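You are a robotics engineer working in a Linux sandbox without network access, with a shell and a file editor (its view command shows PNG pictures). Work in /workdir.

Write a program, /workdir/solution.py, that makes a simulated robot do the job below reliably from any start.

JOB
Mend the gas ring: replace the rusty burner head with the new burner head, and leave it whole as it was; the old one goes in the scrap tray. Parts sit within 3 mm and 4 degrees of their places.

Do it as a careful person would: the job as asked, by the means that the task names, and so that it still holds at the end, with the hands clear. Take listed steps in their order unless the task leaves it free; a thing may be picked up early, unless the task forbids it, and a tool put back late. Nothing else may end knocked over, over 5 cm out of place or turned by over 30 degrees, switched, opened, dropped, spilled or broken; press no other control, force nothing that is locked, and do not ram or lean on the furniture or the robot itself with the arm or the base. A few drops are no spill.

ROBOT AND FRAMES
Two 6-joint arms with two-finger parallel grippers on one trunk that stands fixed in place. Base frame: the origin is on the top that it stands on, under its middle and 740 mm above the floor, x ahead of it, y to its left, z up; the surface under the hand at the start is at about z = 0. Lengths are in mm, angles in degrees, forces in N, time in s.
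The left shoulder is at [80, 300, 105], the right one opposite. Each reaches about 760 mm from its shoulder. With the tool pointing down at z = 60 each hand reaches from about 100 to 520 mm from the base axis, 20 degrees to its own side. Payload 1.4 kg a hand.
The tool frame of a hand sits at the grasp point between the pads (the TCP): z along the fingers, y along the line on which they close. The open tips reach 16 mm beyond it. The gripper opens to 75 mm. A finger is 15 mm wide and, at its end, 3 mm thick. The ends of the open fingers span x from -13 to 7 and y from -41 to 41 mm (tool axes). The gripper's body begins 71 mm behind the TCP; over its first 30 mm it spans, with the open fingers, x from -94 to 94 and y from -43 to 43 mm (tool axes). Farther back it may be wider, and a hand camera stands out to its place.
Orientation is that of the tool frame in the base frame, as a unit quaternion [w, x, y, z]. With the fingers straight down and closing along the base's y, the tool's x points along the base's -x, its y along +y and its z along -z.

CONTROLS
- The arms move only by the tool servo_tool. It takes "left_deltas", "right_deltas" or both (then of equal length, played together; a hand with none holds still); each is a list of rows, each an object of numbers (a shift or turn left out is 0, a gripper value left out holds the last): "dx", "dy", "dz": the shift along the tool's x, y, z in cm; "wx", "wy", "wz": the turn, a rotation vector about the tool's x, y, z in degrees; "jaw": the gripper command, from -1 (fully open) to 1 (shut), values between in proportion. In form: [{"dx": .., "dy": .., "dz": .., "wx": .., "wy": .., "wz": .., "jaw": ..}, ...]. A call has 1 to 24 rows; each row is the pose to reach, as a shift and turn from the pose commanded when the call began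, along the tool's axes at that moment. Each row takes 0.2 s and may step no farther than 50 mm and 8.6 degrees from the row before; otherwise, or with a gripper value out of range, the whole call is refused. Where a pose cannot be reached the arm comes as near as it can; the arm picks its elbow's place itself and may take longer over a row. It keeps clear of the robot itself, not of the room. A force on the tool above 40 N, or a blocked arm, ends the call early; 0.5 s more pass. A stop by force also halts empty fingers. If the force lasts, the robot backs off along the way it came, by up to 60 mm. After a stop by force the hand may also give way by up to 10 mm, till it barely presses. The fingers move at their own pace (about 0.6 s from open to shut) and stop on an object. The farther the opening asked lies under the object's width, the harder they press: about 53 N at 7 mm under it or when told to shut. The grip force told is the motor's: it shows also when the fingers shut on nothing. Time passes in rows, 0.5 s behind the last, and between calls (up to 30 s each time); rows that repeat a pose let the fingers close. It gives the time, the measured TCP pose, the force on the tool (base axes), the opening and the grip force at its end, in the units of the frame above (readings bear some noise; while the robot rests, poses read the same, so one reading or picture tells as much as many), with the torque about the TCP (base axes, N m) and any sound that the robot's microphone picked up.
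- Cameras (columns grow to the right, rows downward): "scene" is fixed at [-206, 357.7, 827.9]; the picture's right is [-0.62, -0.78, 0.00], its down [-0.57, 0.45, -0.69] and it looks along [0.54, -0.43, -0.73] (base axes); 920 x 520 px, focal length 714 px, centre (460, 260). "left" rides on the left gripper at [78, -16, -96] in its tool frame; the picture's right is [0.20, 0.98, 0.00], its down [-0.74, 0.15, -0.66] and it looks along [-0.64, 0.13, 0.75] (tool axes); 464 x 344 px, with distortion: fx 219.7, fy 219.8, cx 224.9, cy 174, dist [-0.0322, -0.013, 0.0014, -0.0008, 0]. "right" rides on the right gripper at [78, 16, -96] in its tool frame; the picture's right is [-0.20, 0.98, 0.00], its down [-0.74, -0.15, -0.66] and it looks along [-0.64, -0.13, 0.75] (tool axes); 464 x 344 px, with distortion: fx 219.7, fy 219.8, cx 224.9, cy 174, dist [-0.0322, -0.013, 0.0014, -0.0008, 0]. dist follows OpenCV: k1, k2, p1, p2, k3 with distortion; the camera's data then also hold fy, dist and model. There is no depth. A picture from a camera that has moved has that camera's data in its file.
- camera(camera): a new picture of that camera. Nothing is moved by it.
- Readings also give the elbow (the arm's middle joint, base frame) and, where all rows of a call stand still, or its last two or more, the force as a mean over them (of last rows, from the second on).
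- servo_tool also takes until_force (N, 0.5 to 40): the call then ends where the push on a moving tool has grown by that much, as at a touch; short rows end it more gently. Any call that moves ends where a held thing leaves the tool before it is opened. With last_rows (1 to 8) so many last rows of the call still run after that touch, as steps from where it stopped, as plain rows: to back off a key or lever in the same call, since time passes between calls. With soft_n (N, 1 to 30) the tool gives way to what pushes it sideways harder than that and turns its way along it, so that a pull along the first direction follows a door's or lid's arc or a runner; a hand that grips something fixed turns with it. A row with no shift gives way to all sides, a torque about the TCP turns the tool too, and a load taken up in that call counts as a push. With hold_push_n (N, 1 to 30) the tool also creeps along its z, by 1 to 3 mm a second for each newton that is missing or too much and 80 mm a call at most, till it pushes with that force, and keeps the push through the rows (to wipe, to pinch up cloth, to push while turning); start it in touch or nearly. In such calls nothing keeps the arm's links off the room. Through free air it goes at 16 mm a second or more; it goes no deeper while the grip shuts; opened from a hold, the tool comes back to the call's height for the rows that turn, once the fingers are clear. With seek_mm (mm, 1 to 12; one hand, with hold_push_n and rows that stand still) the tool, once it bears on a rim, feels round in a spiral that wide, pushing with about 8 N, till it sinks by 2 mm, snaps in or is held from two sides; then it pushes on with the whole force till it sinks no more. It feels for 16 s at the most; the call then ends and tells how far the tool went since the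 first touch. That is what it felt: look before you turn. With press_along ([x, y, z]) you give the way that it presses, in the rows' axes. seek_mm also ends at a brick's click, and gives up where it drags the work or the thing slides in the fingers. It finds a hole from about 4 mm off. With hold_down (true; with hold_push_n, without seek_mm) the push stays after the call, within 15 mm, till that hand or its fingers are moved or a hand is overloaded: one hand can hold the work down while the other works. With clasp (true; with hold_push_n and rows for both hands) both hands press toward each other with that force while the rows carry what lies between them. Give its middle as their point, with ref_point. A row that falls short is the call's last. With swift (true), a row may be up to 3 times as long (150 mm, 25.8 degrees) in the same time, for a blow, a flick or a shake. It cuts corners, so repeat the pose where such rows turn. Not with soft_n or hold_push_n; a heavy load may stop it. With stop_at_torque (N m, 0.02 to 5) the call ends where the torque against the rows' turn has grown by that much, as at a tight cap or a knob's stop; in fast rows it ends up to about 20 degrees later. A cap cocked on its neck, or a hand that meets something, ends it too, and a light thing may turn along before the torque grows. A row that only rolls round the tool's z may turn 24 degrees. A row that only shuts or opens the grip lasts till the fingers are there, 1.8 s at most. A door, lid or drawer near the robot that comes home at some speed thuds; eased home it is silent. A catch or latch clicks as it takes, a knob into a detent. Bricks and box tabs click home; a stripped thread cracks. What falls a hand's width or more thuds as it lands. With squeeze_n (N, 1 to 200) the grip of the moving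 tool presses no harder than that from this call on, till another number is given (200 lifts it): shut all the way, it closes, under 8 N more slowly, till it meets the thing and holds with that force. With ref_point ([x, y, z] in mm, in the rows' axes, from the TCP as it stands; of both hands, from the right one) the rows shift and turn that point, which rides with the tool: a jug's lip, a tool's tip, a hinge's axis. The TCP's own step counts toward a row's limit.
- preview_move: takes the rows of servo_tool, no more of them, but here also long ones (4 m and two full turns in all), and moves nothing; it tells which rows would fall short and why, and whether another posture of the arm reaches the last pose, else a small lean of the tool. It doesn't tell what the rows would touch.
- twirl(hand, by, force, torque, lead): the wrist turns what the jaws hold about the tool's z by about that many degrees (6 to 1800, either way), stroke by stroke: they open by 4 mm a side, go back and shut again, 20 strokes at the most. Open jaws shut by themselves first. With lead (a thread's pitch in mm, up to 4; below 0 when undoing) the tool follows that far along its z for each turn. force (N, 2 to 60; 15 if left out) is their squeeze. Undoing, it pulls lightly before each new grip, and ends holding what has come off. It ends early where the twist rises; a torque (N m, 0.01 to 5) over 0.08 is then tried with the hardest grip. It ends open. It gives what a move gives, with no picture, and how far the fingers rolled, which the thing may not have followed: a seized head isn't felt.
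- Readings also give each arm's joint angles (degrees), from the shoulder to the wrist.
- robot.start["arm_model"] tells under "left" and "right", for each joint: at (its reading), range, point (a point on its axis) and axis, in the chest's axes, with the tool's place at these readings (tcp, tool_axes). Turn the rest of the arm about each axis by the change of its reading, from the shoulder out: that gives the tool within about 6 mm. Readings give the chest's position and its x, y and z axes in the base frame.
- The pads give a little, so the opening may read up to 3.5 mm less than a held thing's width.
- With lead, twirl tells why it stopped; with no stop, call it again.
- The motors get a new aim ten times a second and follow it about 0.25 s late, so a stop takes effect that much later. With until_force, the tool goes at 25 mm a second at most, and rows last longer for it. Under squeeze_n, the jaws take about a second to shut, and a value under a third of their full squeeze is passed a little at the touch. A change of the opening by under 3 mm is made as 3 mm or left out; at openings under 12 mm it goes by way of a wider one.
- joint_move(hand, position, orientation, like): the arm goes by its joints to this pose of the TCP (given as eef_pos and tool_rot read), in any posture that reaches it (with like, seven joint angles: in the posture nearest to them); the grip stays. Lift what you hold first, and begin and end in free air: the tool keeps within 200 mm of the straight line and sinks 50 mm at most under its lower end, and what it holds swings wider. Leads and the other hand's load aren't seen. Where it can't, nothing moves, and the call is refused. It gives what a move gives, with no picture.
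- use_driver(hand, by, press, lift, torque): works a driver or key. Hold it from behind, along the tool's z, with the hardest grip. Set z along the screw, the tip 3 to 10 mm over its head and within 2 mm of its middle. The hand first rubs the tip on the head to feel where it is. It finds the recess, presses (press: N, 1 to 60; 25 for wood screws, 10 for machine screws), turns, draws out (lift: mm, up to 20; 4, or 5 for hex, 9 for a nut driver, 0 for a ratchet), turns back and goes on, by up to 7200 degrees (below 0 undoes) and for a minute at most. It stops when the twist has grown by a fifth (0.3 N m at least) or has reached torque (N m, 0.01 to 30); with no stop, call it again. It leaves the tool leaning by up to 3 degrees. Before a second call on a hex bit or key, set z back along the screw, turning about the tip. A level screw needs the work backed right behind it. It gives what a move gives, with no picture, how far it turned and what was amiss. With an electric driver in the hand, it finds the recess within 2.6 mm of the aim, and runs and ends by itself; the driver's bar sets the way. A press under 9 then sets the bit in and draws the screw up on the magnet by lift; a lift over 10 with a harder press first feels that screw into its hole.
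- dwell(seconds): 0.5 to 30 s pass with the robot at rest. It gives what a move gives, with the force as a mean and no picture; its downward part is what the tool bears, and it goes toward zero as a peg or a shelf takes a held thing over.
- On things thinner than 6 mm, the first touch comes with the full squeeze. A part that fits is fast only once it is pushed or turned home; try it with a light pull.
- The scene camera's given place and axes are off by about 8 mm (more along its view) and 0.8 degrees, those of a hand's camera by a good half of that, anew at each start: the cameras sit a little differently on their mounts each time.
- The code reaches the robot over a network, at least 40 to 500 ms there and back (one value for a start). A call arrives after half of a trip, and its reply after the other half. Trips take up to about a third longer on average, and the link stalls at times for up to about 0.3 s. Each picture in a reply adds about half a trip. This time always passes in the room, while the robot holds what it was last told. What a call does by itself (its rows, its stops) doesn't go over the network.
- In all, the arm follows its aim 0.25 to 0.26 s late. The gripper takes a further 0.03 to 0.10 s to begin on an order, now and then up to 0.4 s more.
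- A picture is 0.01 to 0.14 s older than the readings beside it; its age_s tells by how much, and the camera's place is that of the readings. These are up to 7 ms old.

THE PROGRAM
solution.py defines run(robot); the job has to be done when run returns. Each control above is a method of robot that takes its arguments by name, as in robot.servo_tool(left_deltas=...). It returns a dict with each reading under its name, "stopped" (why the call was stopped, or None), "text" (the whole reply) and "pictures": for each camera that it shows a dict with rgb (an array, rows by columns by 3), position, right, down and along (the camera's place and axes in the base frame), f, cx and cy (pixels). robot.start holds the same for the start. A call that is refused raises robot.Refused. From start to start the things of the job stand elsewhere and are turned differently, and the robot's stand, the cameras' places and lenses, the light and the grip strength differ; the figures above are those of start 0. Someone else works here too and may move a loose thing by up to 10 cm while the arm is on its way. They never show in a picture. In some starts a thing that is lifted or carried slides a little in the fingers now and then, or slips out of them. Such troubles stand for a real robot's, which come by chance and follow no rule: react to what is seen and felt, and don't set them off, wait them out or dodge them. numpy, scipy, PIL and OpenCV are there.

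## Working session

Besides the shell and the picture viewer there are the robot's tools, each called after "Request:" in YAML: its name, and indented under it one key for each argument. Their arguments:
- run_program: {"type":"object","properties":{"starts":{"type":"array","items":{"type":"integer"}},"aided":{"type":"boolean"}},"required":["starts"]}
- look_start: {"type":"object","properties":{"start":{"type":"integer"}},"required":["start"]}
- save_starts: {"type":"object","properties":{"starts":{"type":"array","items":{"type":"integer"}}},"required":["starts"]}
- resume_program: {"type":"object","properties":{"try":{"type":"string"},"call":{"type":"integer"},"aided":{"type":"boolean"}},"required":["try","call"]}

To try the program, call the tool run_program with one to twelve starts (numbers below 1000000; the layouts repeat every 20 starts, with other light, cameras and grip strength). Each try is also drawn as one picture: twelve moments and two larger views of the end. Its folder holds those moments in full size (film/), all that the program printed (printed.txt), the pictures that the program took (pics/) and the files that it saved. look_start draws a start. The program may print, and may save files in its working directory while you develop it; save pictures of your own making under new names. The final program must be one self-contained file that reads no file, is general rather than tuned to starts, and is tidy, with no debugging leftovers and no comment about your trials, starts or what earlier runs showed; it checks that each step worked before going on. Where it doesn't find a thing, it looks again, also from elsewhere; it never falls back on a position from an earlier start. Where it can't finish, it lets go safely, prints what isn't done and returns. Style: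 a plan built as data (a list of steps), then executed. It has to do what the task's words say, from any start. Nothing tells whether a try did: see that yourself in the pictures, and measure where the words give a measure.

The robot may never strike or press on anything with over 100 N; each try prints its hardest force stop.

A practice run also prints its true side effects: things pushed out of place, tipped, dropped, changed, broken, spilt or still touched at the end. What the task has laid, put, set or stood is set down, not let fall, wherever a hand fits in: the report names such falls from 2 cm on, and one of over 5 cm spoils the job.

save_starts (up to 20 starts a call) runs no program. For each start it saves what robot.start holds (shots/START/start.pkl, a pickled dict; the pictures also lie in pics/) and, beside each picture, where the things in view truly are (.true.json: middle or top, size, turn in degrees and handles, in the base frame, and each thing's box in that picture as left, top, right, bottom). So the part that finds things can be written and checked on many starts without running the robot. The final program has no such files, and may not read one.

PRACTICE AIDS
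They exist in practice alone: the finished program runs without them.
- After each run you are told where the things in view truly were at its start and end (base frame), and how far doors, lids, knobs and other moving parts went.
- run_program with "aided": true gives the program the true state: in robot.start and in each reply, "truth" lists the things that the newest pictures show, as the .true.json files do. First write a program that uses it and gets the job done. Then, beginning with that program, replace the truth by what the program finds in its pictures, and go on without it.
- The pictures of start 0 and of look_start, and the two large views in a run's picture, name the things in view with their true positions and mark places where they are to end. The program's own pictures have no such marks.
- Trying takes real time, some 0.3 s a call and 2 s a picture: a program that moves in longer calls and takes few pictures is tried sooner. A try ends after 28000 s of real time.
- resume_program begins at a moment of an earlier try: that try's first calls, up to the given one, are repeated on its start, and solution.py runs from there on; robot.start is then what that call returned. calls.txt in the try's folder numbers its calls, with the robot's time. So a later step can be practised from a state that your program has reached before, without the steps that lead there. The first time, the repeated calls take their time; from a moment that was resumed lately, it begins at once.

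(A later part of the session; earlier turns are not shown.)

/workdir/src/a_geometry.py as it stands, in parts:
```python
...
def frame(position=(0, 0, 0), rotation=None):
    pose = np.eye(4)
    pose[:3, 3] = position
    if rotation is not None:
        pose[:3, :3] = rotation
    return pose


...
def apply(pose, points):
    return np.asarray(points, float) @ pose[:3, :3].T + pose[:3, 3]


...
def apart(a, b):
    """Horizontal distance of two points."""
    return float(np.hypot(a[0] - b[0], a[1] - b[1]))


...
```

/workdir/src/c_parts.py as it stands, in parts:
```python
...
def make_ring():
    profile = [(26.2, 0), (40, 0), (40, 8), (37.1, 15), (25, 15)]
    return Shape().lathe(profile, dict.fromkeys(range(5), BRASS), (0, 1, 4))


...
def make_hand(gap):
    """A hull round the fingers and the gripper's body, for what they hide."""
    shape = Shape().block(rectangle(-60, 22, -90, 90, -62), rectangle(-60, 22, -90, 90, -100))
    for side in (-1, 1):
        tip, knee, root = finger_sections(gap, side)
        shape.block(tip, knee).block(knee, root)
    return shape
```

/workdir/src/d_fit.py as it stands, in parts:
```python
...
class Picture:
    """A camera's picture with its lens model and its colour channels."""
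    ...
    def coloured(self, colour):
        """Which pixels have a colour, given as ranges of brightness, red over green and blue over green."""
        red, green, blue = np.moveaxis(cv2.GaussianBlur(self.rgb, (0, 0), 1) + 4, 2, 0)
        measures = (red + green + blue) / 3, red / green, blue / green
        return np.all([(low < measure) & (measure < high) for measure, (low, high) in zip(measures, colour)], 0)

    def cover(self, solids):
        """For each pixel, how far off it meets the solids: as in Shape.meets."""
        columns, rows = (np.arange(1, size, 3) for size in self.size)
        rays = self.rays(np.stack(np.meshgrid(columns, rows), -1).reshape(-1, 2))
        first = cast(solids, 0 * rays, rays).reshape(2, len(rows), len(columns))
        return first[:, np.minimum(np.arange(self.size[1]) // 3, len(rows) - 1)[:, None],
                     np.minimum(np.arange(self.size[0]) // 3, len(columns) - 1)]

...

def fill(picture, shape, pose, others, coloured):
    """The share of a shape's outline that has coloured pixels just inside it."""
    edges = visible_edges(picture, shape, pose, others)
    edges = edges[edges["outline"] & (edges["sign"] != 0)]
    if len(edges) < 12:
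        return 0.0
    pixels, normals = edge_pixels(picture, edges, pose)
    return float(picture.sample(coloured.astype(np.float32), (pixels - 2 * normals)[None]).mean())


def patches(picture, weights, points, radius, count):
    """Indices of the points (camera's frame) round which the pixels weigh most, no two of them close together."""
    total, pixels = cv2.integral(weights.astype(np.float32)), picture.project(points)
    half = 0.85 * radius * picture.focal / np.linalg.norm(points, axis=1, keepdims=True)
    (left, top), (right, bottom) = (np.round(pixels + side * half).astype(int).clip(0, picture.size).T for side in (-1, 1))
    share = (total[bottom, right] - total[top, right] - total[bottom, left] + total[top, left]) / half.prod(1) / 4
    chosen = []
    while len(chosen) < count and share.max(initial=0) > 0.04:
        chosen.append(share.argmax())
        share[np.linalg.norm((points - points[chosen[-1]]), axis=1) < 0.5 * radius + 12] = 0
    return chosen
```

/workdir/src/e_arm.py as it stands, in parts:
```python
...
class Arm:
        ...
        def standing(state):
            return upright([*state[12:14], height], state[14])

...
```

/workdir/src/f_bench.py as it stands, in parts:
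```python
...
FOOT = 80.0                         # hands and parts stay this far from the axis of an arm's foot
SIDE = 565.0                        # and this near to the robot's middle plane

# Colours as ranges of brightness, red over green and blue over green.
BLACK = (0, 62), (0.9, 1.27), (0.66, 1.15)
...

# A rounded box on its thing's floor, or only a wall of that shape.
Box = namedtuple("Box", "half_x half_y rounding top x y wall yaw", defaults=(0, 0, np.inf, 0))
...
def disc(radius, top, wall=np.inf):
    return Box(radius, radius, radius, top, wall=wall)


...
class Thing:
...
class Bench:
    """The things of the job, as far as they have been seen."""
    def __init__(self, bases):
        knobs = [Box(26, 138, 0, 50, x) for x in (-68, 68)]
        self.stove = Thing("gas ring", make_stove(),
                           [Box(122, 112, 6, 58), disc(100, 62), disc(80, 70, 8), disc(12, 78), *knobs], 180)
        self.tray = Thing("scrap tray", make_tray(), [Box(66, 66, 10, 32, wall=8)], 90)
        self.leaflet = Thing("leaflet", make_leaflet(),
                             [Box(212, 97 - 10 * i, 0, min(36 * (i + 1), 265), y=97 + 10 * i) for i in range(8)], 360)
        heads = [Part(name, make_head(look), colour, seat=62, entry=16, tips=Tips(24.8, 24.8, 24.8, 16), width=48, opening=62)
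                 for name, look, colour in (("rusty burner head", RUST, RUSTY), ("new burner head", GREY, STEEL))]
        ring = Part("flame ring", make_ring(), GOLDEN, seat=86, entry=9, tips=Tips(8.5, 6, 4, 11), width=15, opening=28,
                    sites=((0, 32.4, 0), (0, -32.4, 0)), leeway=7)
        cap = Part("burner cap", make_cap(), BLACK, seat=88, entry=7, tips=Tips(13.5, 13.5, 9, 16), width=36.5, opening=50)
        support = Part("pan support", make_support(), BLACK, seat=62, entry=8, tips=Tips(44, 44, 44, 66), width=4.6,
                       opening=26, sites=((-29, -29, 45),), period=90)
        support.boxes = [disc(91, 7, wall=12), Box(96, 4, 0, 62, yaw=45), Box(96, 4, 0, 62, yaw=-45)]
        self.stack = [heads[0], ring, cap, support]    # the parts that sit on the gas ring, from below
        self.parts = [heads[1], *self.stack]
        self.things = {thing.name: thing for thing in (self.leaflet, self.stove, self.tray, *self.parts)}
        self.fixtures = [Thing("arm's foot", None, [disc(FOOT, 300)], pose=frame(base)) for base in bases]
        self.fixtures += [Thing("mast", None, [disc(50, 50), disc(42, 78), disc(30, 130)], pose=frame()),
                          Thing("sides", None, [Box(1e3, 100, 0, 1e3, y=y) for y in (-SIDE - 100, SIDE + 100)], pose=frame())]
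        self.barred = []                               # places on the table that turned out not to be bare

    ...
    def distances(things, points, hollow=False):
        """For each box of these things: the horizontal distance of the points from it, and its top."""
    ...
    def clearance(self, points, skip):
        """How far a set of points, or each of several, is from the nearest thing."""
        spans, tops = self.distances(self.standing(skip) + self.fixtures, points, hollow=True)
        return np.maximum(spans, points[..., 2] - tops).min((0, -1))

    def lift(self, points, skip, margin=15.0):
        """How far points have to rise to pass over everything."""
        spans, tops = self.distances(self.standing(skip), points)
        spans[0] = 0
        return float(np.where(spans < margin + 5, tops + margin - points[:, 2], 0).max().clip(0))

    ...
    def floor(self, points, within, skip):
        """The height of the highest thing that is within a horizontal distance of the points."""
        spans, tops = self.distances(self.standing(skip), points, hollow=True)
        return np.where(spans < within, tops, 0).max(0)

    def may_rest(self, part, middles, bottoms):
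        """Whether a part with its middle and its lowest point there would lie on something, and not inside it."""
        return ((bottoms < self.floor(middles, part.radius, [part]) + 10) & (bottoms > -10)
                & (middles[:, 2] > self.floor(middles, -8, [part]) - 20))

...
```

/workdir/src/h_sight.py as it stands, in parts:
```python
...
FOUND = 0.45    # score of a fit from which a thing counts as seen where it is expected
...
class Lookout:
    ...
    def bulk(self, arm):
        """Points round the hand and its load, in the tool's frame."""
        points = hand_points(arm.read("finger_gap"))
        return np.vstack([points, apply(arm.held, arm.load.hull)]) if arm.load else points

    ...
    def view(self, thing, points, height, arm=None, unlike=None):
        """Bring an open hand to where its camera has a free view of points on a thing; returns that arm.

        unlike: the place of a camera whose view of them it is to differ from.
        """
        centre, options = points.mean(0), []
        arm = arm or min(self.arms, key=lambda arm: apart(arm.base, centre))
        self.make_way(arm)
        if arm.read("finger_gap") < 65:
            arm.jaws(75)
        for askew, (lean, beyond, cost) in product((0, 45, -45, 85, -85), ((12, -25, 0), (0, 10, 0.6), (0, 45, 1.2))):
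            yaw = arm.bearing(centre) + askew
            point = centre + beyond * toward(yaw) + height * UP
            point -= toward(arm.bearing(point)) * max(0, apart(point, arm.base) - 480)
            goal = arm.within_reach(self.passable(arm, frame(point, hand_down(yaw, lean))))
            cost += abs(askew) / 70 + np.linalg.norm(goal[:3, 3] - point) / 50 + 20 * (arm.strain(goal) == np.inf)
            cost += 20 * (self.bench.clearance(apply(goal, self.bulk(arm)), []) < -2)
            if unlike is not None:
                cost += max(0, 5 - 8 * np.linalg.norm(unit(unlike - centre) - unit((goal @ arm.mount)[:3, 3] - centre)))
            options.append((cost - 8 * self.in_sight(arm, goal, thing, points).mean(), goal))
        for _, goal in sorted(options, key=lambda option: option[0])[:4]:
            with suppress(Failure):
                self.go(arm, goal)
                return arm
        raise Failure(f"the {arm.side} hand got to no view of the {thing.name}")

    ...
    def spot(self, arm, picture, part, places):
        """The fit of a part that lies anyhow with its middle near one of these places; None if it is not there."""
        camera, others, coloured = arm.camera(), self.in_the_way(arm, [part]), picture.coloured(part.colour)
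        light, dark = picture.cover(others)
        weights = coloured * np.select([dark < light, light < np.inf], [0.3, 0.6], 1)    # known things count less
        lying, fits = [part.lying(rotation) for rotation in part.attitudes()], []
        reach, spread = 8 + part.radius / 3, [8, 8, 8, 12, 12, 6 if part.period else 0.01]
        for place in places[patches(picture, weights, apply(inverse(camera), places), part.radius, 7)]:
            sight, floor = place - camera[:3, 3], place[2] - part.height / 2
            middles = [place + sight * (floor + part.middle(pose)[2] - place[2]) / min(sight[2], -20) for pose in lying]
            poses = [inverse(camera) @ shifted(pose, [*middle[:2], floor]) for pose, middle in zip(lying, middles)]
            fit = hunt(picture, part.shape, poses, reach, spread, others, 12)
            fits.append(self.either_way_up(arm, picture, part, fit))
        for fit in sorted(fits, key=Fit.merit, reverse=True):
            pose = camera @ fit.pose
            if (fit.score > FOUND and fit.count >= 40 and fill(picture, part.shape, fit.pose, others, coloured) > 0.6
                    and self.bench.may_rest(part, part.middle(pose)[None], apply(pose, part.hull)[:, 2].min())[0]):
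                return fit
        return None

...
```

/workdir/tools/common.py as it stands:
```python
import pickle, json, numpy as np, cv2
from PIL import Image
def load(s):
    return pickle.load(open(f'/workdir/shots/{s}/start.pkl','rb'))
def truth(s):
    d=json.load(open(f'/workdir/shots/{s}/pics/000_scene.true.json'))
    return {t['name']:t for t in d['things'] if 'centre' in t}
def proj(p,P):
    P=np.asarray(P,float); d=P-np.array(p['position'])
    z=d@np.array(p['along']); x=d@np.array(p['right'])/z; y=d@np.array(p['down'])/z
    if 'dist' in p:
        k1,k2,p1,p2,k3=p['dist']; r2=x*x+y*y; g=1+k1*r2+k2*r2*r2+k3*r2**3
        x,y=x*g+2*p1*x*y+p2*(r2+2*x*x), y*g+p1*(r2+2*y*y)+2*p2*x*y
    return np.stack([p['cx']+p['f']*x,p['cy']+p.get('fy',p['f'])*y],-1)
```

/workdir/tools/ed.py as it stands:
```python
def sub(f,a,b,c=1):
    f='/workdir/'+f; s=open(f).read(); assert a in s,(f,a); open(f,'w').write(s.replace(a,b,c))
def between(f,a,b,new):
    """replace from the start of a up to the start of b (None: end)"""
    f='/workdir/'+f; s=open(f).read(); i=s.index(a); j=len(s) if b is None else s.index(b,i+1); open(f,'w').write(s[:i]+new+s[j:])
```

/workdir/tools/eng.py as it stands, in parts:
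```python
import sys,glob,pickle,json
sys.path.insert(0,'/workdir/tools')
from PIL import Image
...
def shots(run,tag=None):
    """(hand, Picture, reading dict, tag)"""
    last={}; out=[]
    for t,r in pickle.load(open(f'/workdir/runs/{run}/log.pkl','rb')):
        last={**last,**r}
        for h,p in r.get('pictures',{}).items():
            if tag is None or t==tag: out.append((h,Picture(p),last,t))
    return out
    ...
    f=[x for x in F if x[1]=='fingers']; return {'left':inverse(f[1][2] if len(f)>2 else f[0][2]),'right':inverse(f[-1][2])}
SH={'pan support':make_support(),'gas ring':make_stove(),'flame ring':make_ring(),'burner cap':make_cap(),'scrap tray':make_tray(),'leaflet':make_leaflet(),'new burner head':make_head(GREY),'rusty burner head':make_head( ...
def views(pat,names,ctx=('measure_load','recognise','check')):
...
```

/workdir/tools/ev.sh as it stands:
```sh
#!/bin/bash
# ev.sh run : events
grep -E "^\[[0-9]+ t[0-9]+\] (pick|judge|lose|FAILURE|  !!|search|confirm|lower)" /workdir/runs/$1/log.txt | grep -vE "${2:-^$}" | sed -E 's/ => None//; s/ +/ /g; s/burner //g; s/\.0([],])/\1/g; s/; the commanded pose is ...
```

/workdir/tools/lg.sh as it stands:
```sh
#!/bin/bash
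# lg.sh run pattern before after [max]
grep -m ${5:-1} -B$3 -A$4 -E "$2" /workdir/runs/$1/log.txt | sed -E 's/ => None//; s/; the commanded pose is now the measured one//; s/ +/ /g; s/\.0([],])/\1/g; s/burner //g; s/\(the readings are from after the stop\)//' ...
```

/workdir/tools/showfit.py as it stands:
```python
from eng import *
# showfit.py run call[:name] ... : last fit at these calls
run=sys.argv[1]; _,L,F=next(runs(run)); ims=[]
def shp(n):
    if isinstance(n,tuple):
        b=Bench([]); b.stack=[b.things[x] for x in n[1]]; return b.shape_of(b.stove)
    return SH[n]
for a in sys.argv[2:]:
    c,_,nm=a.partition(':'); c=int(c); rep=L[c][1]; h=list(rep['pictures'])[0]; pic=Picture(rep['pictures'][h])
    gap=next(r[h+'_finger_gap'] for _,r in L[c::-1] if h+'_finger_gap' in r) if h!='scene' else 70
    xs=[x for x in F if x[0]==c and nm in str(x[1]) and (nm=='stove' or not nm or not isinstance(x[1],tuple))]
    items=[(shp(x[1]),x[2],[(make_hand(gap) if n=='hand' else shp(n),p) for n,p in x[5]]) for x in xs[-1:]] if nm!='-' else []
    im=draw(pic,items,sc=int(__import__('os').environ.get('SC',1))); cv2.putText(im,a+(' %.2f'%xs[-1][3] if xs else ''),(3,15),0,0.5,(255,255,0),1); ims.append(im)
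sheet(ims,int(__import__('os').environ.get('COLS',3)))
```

View /tmp/a.png

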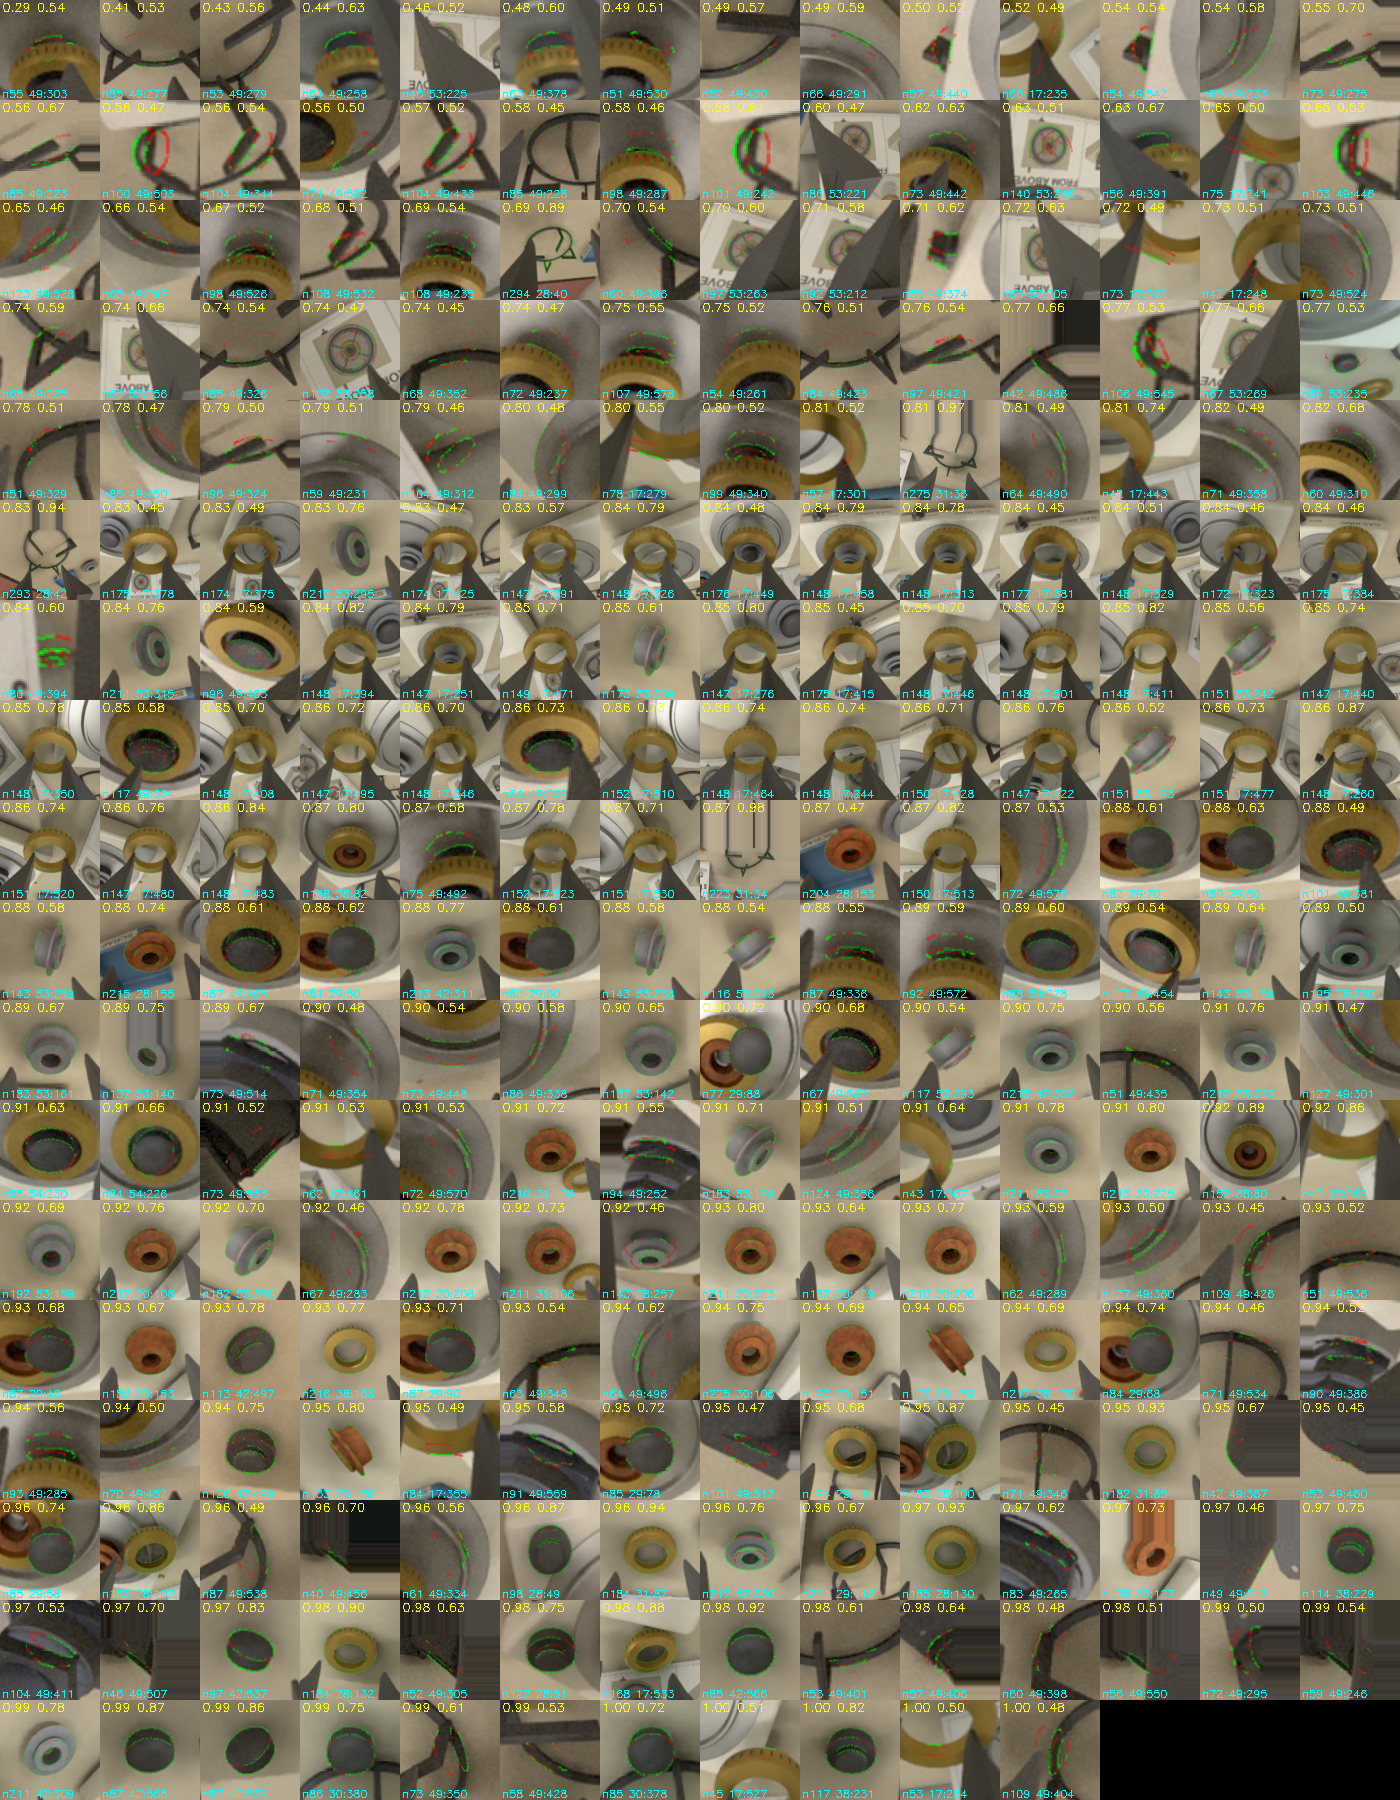

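```bash
cd /workdir/tools; export OMP_NUM_THREADS=1 OPENBLAS_NUM_THREADS=1; cat > /tmp/t8.py <<'E'
import sys,glob; sys.path.insert(0,'/workdir/tools')
from eng import *
np.set_printoptions(precision=2,suppress=True,linewidth=200)
B=Bench([]); T=[];Fa=[]
for f in sorted(glob.glob('/workdir/runs/01[3-9]*/log.pkl')):
    F=pickle.load(open(f.replace('log','fits'),'rb')); L=pickle.load(open(f,'rb')); per=[]
    for x in F:
        if x[1]!='burner cap' or x[4]<40: continue
        true=x[3]>0.7 and x[4]>70 or x[8]=='check' and x[3]>0.5; false='49' in f and x[8]=='spot' and 0.45<x[3]<0.58 and x[0]%3==0
        if not(true or false): continue
        pic=Picture(list(L[x[0]][1]['pictures'].values())[0]); o=[(make_hand(72) if n=='hand' else SH[n],p) for n,p in x[5]]
        area=pic.cover([(SH[x[1]],x[2])]).min(0)<pic.cover(o).min(0)
        if area.sum()<50: continue
        br=cv2.GaussianBlur(pic.rgb,(0,0),1).mean(2)+4; v=np.percentile(br[area],70)
        row=[v,v/np.percentile(br,75),v/np.percentile(br,90),v/np.percentile(br,12)]
        if true: T.append(row); per.append(row)
        elif pic.coloured(BLACK)[area].mean()>0.6: Fa.append(row)
    if per: print(f.split('/')[-2][1:].replace('_start','/'),np.max(per,0),end=' ')
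print();print(np.percentile(T,[0,10,50,90,100],axis=0)); print(np.percentile(Fa,[0,10,25,50,90],axis=0))
E
python /tmp/t8.py
```

```text
13/16 [47.42  0.39  0.34  1.19] 13/17 [58.77  0.42  0.37  1.7 ] 13/19 [38.22  0.29  0.25  1.01] 14/28 [40.58  0.35  0.3   1.23] 14/29 [52.08  0.34  0.3   1.29] 14/30 [37.55  0.31  0.26  1.13] 14/31 [44.65  0.33  0.28  1.07] 15/28 [57.11  0.46  0.43  1.36] 15/38 [41.16  0.39  0.36  1.17] 16/40 [50.15  0.43  0.39  1.2 ] 16/41 [45.19  0.32  0.28  0.96] 16/42 [66.27  0.47  0.45  1.59] 16/43 [45.19  0.39  0.35  1.19] 16/44 [51.66  0.37  0.34  1.07] 16/45 [39.32  0.33  0.29  1.01] 17/46 [46.45  0.35  0.31  1.11] 17/47 [38.33  0.32  0.28  1.09] 17/48 [49.64  0.37  0.33  1.17] 17/49 [39.81  0.39  0.36  1.25] 17/50 [53.62  0.38  0.34  1.08] 17/51 [50.54  0.41  0.36  1.25] 17/52 [45.14  0.36  0.33  1.07] 17/53 [44.17  0.39  0.35  1.21] 17/54 [44.61  0.42  0.39  1.12] 17/55 [48.32  0.38  0.35  1.16] 
[[17.93  0.14  0.12  0.61]
 [23.77  0.2   0.18  0.74]
 [36.45  0.28  0.25  0.97]
 [45.39  0.38  0.35  1.18]
 [66.27  0.47  0.45  1.7 ]]
[[24.28  0.18  0.16  0.79]
 [28.36  0.26  0.22  0.98]
 [39.87  0.31  0.26  1.29]
 [52.2   0.42  0.38  1.66]
 [63.16  0.54  0.47  2.09]]
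```

```bash
cd /workdir/tools; export OMP_NUM_THREADS=1 OPENBLAS_NUM_THREADS=1; python - <<'E'
from ed import *
H='src/h_sight.py'; J='src/i_job.py'; A='src/e_arm.py'; P='src/g_plan.py'; D='src/d_fit.py'; B='src/f_bench.py'
sub('src/c_parts.py','BRASS), (0, 1, 4))','BRASS), (0, 1, 4), dark=True)')
between(D,'def fill(','def patches(','''def fill(picture, shape, pose, others, coloured):
    """The share of coloured pixels in what shows of a shape."""
    area = picture.cover([(shape, pose)]).min(0) < picture.cover(others).min(0)
    return coloured[area].sum() / max(area.sum(), 100)


''')
sub(D,'''        measures = (red + green + blue) / 3, red / green, blue / green
''','''        brightness = (red + green + blue) / 3
        measures = brightness / np.percentile(brightness, 75).clip(90, 165), red / green, blue / green
''')
sub(D,'as ranges of brightness, red','as ranges of relative brightness, red')
between(B,'# Colours as ranges','# A rounded box','''# Colours as ranges of relative brightness, red over green and blue over green.
BLACK = (0, 0.52), (0.9, 1.27), (0.66, 1.15)
STEEL = (0.2, 1.02), (0.88, 1.13), (0.82, 1.18)
GOLDEN = (0.14, 1.7), (1.15, 1.6), (0.1, 0.58)
RUSTY = (0.11, 1.2), (1.55, 3), (0.25, 0.75)

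''')
sub(H,'''            if (fit.score > FOUND and fit.count >= 40 and fill(picture, part.shape, fit.pose, others, coloured) > 0.6
''','''            if (fit.score > FOUND and fit.count >= 40 and fit.score + fill(picture, part.shape, fit.pose, others, coloured) > 1.3
''')
sub(B,'''        return ((bottoms < self.floor(middles, part.radius, [part]) + 10) & (bottoms > -10)
                & (middles[:, 2] > self.floor(middles, -8, [part]) - 20))''','''        return ((bottoms < self.floor(middles, part.radius, [part]) + 10) & (bottoms > -10)
                & (middles[:, 2] > self.floor(middles, -8, [part]) - 20) & (self.distances(self.fixtures, middles)[0].min(0) > 0))''')
sub(B,'''        spans, tops = self.distances(self.standing(skip), points)
        spans[0] = 0''','''        spans, tops = self.distances([*self.standing(skip), self.mast], points)
        spans[0] = 0''')
between(B,'''        self.fixtures = [Thing("arm's foot"''','        self.barred = []','''        self.mast = Thing("mast", None, [disc(50, 50), disc(42, 78), disc(30, 130)], pose=frame())
        self.fixtures = [self.mast, *(Thing("arm's foot", None, [disc(FOOT, 300)], pose=frame(base)) for base in bases),
                         Thing("sides", None, [Box(1e3, 100, 0, 1e3, y=y) for y in (-SIDE - 100, SIDE + 100)], pose=frame())]
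''')
sub(H,'''            cost += 20 * (self.bench.clearance(apply(goal, self.bulk(arm)), []) < -2)
''','''            cost += 20 * (self.bench.clearance(apply(goal, self.bulk(arm)), []) < -2) + max(0, 150 - apart(point, (0, 0))) / 10
''')
E
cd ..; W=170 tools/ev.sh 017_start53 "seated" | sed -n 10,52p
```

```text
[99 t146] pick rusty head scrap tray => right 
[112 t163] lower right [ 485.1 -210.9 4. ] yaw55.0 tilt0.0 => 1.33 at [ 484.2 -210.6 50.3] F[0.5, -0.7, -2.9] gap 45.9
[119 t170] judge rusty head FALLEN [ 489.1 -211.9 16.9] tilt 1 
[133 t192] pick new head gas ring => left 
[135 t197] !! servo_tool stopped in row 15 (left hand): the held thing left the tool {}
[135 t197] FAILURE in go the left arm was stopped: stopped in row 15 (left hand): the held thing left the tool
[135 t197] lose new head [298.5 -10.2 89.6] yaw47.7 tilt1.2 
[142 t216] judge new head FALLEN [ 318.5 -108.4 17.1] tilt 179 
[142 t216] confirm new head => True 
[142 t216] search new head 
[154 t241] !! servo_tool stopped in row 5 (right hand): the held thing left the tool {}
[154 t241] FAILURE in pick the right arm was stopped: stopped in row 5 (right hand): the held thing left the tool
[154 t241] lose new head [ 317.5 -108.9 58.7] yaw54.8 tilt180.0 
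[161 t256] judge new head FALLEN [ 305.4 -117.4 17. ] tilt 179 
[161 t256] confirm new head => True 
[161 t256] search new head 
[173 t281] pick new head None => right 
[181 t294] lower right [ 276.2 -195.3 36. ] yaw-150.2 tilt90.0 => 3.81 at [ 277.6 -195.5 47.5] F[1, 0.1, -1.9] gap 50.7
[187 t301] lose new head [ 276.2 -195.3 36. ] yaw-150.2 tilt90.0 
[191 t314] confirm new head => False 
[195 t329] confirm new head => False 
[201 t347] confirm new head => False 
[207 t366] confirm new head => False 
[214 t392] confirm new head => False 
[223 t423] confirm new head => False 
[235 t464] FAILURE in search the new head was not found
[240 t485] confirm new head => False 
[244 t498] confirm new head => False 
[248 t511] confirm new head => False 
[252 t526] confirm new head => False 
[258 t545] confirm new head => False 
[265 t572] confirm new head => False 
[271 t592] confirm new head => False 
[287 t649] FAILURE in search the new head was not found
[291 t664] confirm new head => False 
[295 t678] judge new head FALLEN [ 266.1 -187. 31.2] tilt 66 
[295 t678] confirm new head => True 
[295 t678] search new head 
[304 t696] !! servo_tool stopped in row 3 (right hand): the force on the tool passed its limit at 44 N  {}
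[304 t696] FAILURE in settle the right arm was stopped: stopped in row 3 (right hand): the force on the tool passed its limit at 44 N 
[304 t696] lose new head [ 265.1 -183. 33.3] yaw-161.1 tilt61.3 
[311 t712] confirm new head => False 
[315 t726] judge new head FALLEN [ 265.6 -186.8 31.3] tilt 67 
```

```bash
cd /workdir; tools/lg.sh 017_start53 "^\[154 .*lose" 17 0 | cut -c1-200 | grep -v FAILURE; tools/lg.sh 017_start53 "^\[304 .*lose" 14 0 | cut -c1-200| grep -v FAILURE;  W=170 tools/ev.sh 017_start53 "seated" | sed -n 53,64p; cd tools; python showfit.py 017_start53 150 187 189 191 295 301 2>&1 | tail -1
```

```text
[142 t216] confirm new head => True 
[142 t216] search new head 
[142 t216] plan new head,None,new head,gas ring 5
[142 t216] next_leg new head None left,right => Leg(19.8 right lean 140 -> [ 276.2 -195.3] tilt 90) 
[143 t225] jaws 62 => 61.90 at [ 312.1 -136. 107.2] F[-0.1, -1, -1] gap 61.9
[144 t228] go right [ 286.4 -132.1 71.4] yaw-146.3 tilt139.2 at [ 287.6 -132.2 73. ] F[1.8, 1.2, 1.4] gap 61.9
[145 t228] recognise right new head => True Fit(0.58 n187 w13) [ 318.9 -108.7 34.2] yaw54.7 tilt179.9 resid [ 0. 0. 0. -0. -0. -0.1] 
[145 t228] next_leg new head None right => Leg(19.8 right lean 140 -> [ 276.2 -195.3] tilt 90) 
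[146 t231] jaws 62 => 61.90 at [ 287.6 -132.2 73. ] F[1.4, 0, 0.2] gap 61.9
[147 t232] go right [ 298.4 -122.9 55.8] yaw-145.3 tilt139.9 at [ 295.5 -124.4 65.8] F[-1, -1.2, 0] gap 61.9
[149 t234] settle [ 298.4 -122.9 55.8] yaw-145.3 tilt139.9 1.50 => 0.54 
[150 t234] recognise right new head => True Fit(0.56 n189 w14) [ 318.6 -109.3 34.1] yaw54.7 tilt179.7 resid [ 0. 0. 0. -0. 0. 0.] 
[150 t234] line_up new head None => right,[-6.5 -2.4 -0.1] yaw-160.0 tilt40.0 
[151 t237] settle [ 312.8 -113.3 34.2] yaw-145.2 tilt139.7 1.60 3 => 0.79 
[152 t238] jaws 0 => 51.30 at [ 312.6 -113.2 34. ] F[-0.4, 0.4, 0.8] gap 51.3
[154 t241] !! servo_tool stopped in row 5 (right hand): the held thing left the tool {}
[154 t241] lose new head [ 317.5 -108.9 58.7] yaw54.8 tilt180.0 
[295 t678] confirm new head => True 
[295 t678] search new head 
[295 t678] plan new head,None,new head,gas ring 5
[295 t678] next_leg new head None left,right => Leg(3.9 right lean 30 -> [ 328. -385.] tilt 0) 
[296 t683] jaws 62 => 61.90 at [ 238.6 -176.6 100. ] F[-0.5, -1, 0.6] gap 61.9
[297 t688] go right [ 249. -138.6 86. ] yaw-89.7 tilt142.6 at [ 249.6 -138.3 87.6] F[-0.2, 0.8, 0.7] gap 61.9
[298 t688] recognise right new head => True Fit(0.81 n204 w69) [ 270.1 -199.5 23.9] yaw-163.4 tilt65.6 resid [ 2.3 5.1 4.3 -0. 0. 1. ] 
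[298 t688] next_leg new head None right => Leg(4.1 right lean 30 -> [ 328. -385.] tilt 0) 
[299 t690] jaws 62 => 61.90 at [ 249.6 -138.4 87.6] F[0.3, -0.2, 0.1] gap 61.9
[300 t691] settle [ 253.5 -149.6 68. ] yaw-90.0 tilt143.2 1.50 => 1.29 
[301 t691] recognise right new head => True Fit(0.81 n192 w76) [ 270.7 -200.1 24. ] yaw-163.5 tilt65.8 resid [ 2.5 4.9 3.9 0. 0. -0.1] 
[301 t691] line_up new head None => right,[ 1.8 4.8 41.7] yaw70.0 tilt150.0 
[304 t696] !! servo_tool stopped in row 3 (right hand): the force on the tool passed its limit at 44 N  {}
[304 t696] lose new head [ 265.1 -183. 33.3] yaw-161.1 tilt61.3 
[315 t726] confirm new head => True 
[315 t726] search new head 
[326 t747] lose new head [ 270.7 -200.7 21.8] yaw-167.9 tilt65.9 
[328 t750] FAILURE in pick the fingers did not shut on the new head
[333 t764] judge new head standing [ 265.8 -218.9 16.5] tilt 2 
[333 t764] confirm new head => True 
[333 t764] search new head 
[343 t780] pick new head gas ring => right 
[353 t793] lower right [306.9 103.7 62. ] yaw-168.3 tilt0.0 => 0.75 at [305.1 100.5 105. ] F[-1.7, -0.8, -3.1] gap 47.3
[375 t823] pick flame ring gas ring => left 
[385 t836] lower left [303.7 110.3 86. ] yaw105.6 tilt0.0 => 3.85 at [271.5 105.8 113. ] F[0.6, 0.1, 0.7] gap 15.3
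[405 t860] pick cap gas ring => left 
```

```bash
cd /workdir/tools; python showfit.py 017_start53 150 187:- 189:- 191:- 295 301 2>&1 | tail -1
```

```text
(no output)
```

View /tmp/a.png

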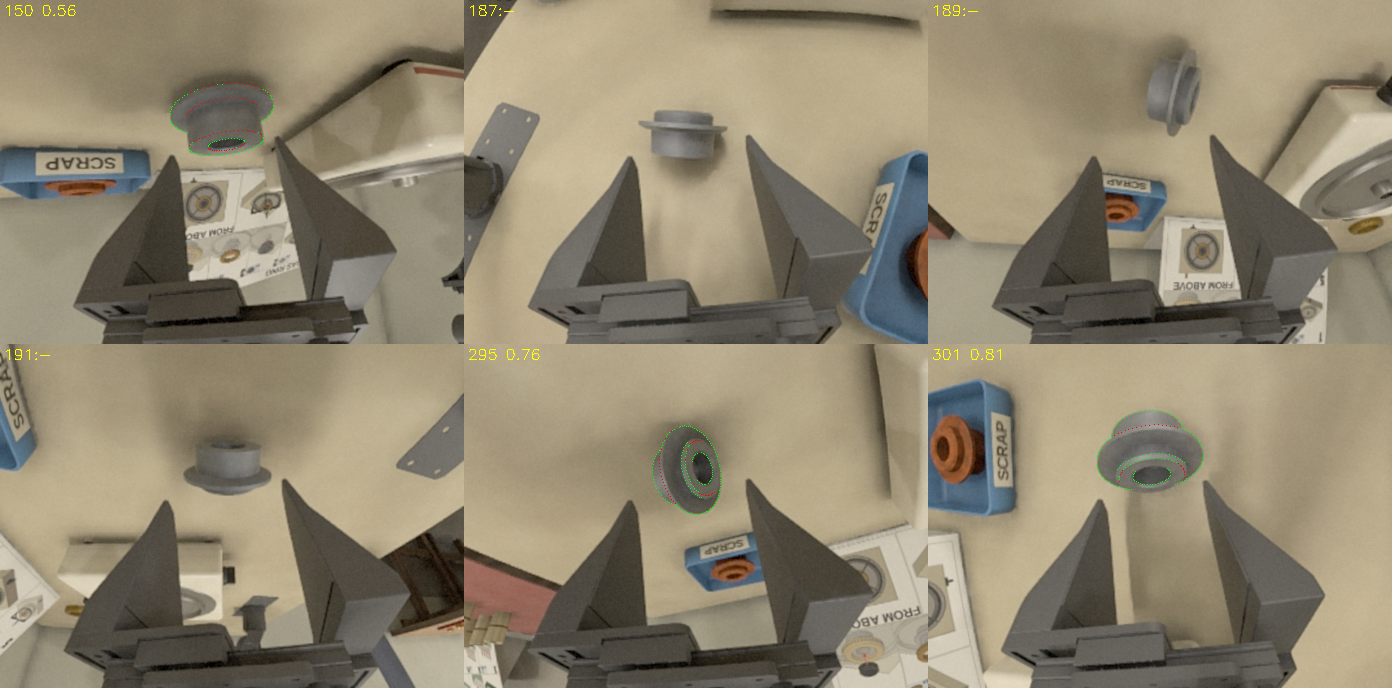

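```bash
cd /workdir; tools/lg.sh 017_start53 "^\[187 .*lose" 1 26 | cut -c1-150 | grep -E "fit_near|spot|confirm"; tools/lg.sh 017_start50 "FAILURE" 9 0 | cut -c1-200
```

```text
[187 t301] fit_near right new head [ 276.2 -195.3 36. ] yaw-150.2 tilt90.0 8 4,2,6 => Fit(0.17 n188 w4) 
[189 t306] spot right new head => Fit(0.64 n143 w6) 
[191 t314] spot right new head 
[191 t314] confirm new head => False 
[193 t321] spot right new head => Fit(0.52 n150 w2) 
[195 t329] spot right new head 
[195 t329] confirm new head => False 
[197 t335] spot right new head 
[199 t341] spot right new head => Fit(0.71 n183 w19) 
[201 t347] spot right new head 
[201 t347] confirm new head => False 
[203 t353] spot right new head 
[205 t359] spot right new head => Fit(0.63 n66 w7) 
[207 t366] spot right new head 
[96 t151] jaws 0 => 46.90 at [373.5 95.8 104.4] F[-0.5, 0.4, -0.4] gap 46.9
[98 t153] measure_load left Fit(0.79 n187 w108) [370. 97.6 80. ] yaw91.5 tilt0.8 held [10.6 -0.3 40.2] gap 46.9 
[98 t153] pick rusty head scrap tray => left 
[98 t153] onward left scrap tray => Leg(2.2 left lean 16 -> [ 232. -109.] tilt 0) 
[100 t158] go left [ 231.8 -108.4 76.6] yaw112.8 tilt164.4 at [ 232.6 -107.3 84.3] F[0, 1.9, -1.9] gap 46.9
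[101 t158] measure_load left Fit(0.69 n188 w90) [ 232.9 -107.5 42.8] yaw57.7 tilt0.6 held [10.6 -0.3 40.2] gap 46.9 
[101 t158] is_bare left [ 232. -109. 16.5] 46.00 => True 
[102 t160] settle [ 231.8 -108.4 55.6] yaw112.8 tilt164.4 2 => 0.71 
[105 t164] lower left [ 232. -109. 0.] yaw57.7 tilt0.0 => 7.17 at [ 231.9 -108.7 49.5] F[0.8, 1.2, -3.9] gap 46.9
[106 t166] FAILURE in put the rusty head did not go down to its place
```

```bash
cd /workdir && ls src tools exp && wc -l src/*.py
```

```text
exp:
base.py
dbg.py
e1.py
e11.py
e2.py
e3.py
e9.py
flip.py
inj.py
s1.py
x.py

src:
a_geometry.py
b_shapes.py
c_parts.py
d_fit.py
e_arm.py
f_bench.py
g_plan.py
h_sight.py
i_job.py

tools:
aimstat.py
cal2.py
cal2a.py
cal3.py
cal_fingers.py
cal_head.py
cal_stove.py
common.py
det.py
det2.py
det3.py
drops.py
ed.py
eng.py
ev.sh
kin.py
lg.sh
mk.sh
mkres.py
mont.py
pickz.py
pm.py
scores.py
showfit.py
simflip.py
simplan.py
snap.py
spot.py
top.py
   91 src/a_geometry.py
  108 src/b_shapes.py
   80 src/c_parts.py
  230 src/d_fit.py
  210 src/e_arm.py
  229 src/f_bench.py
  169 src/g_plan.py
  288 src/h_sight.py
  237 src/i_job.py
 1642 total
```

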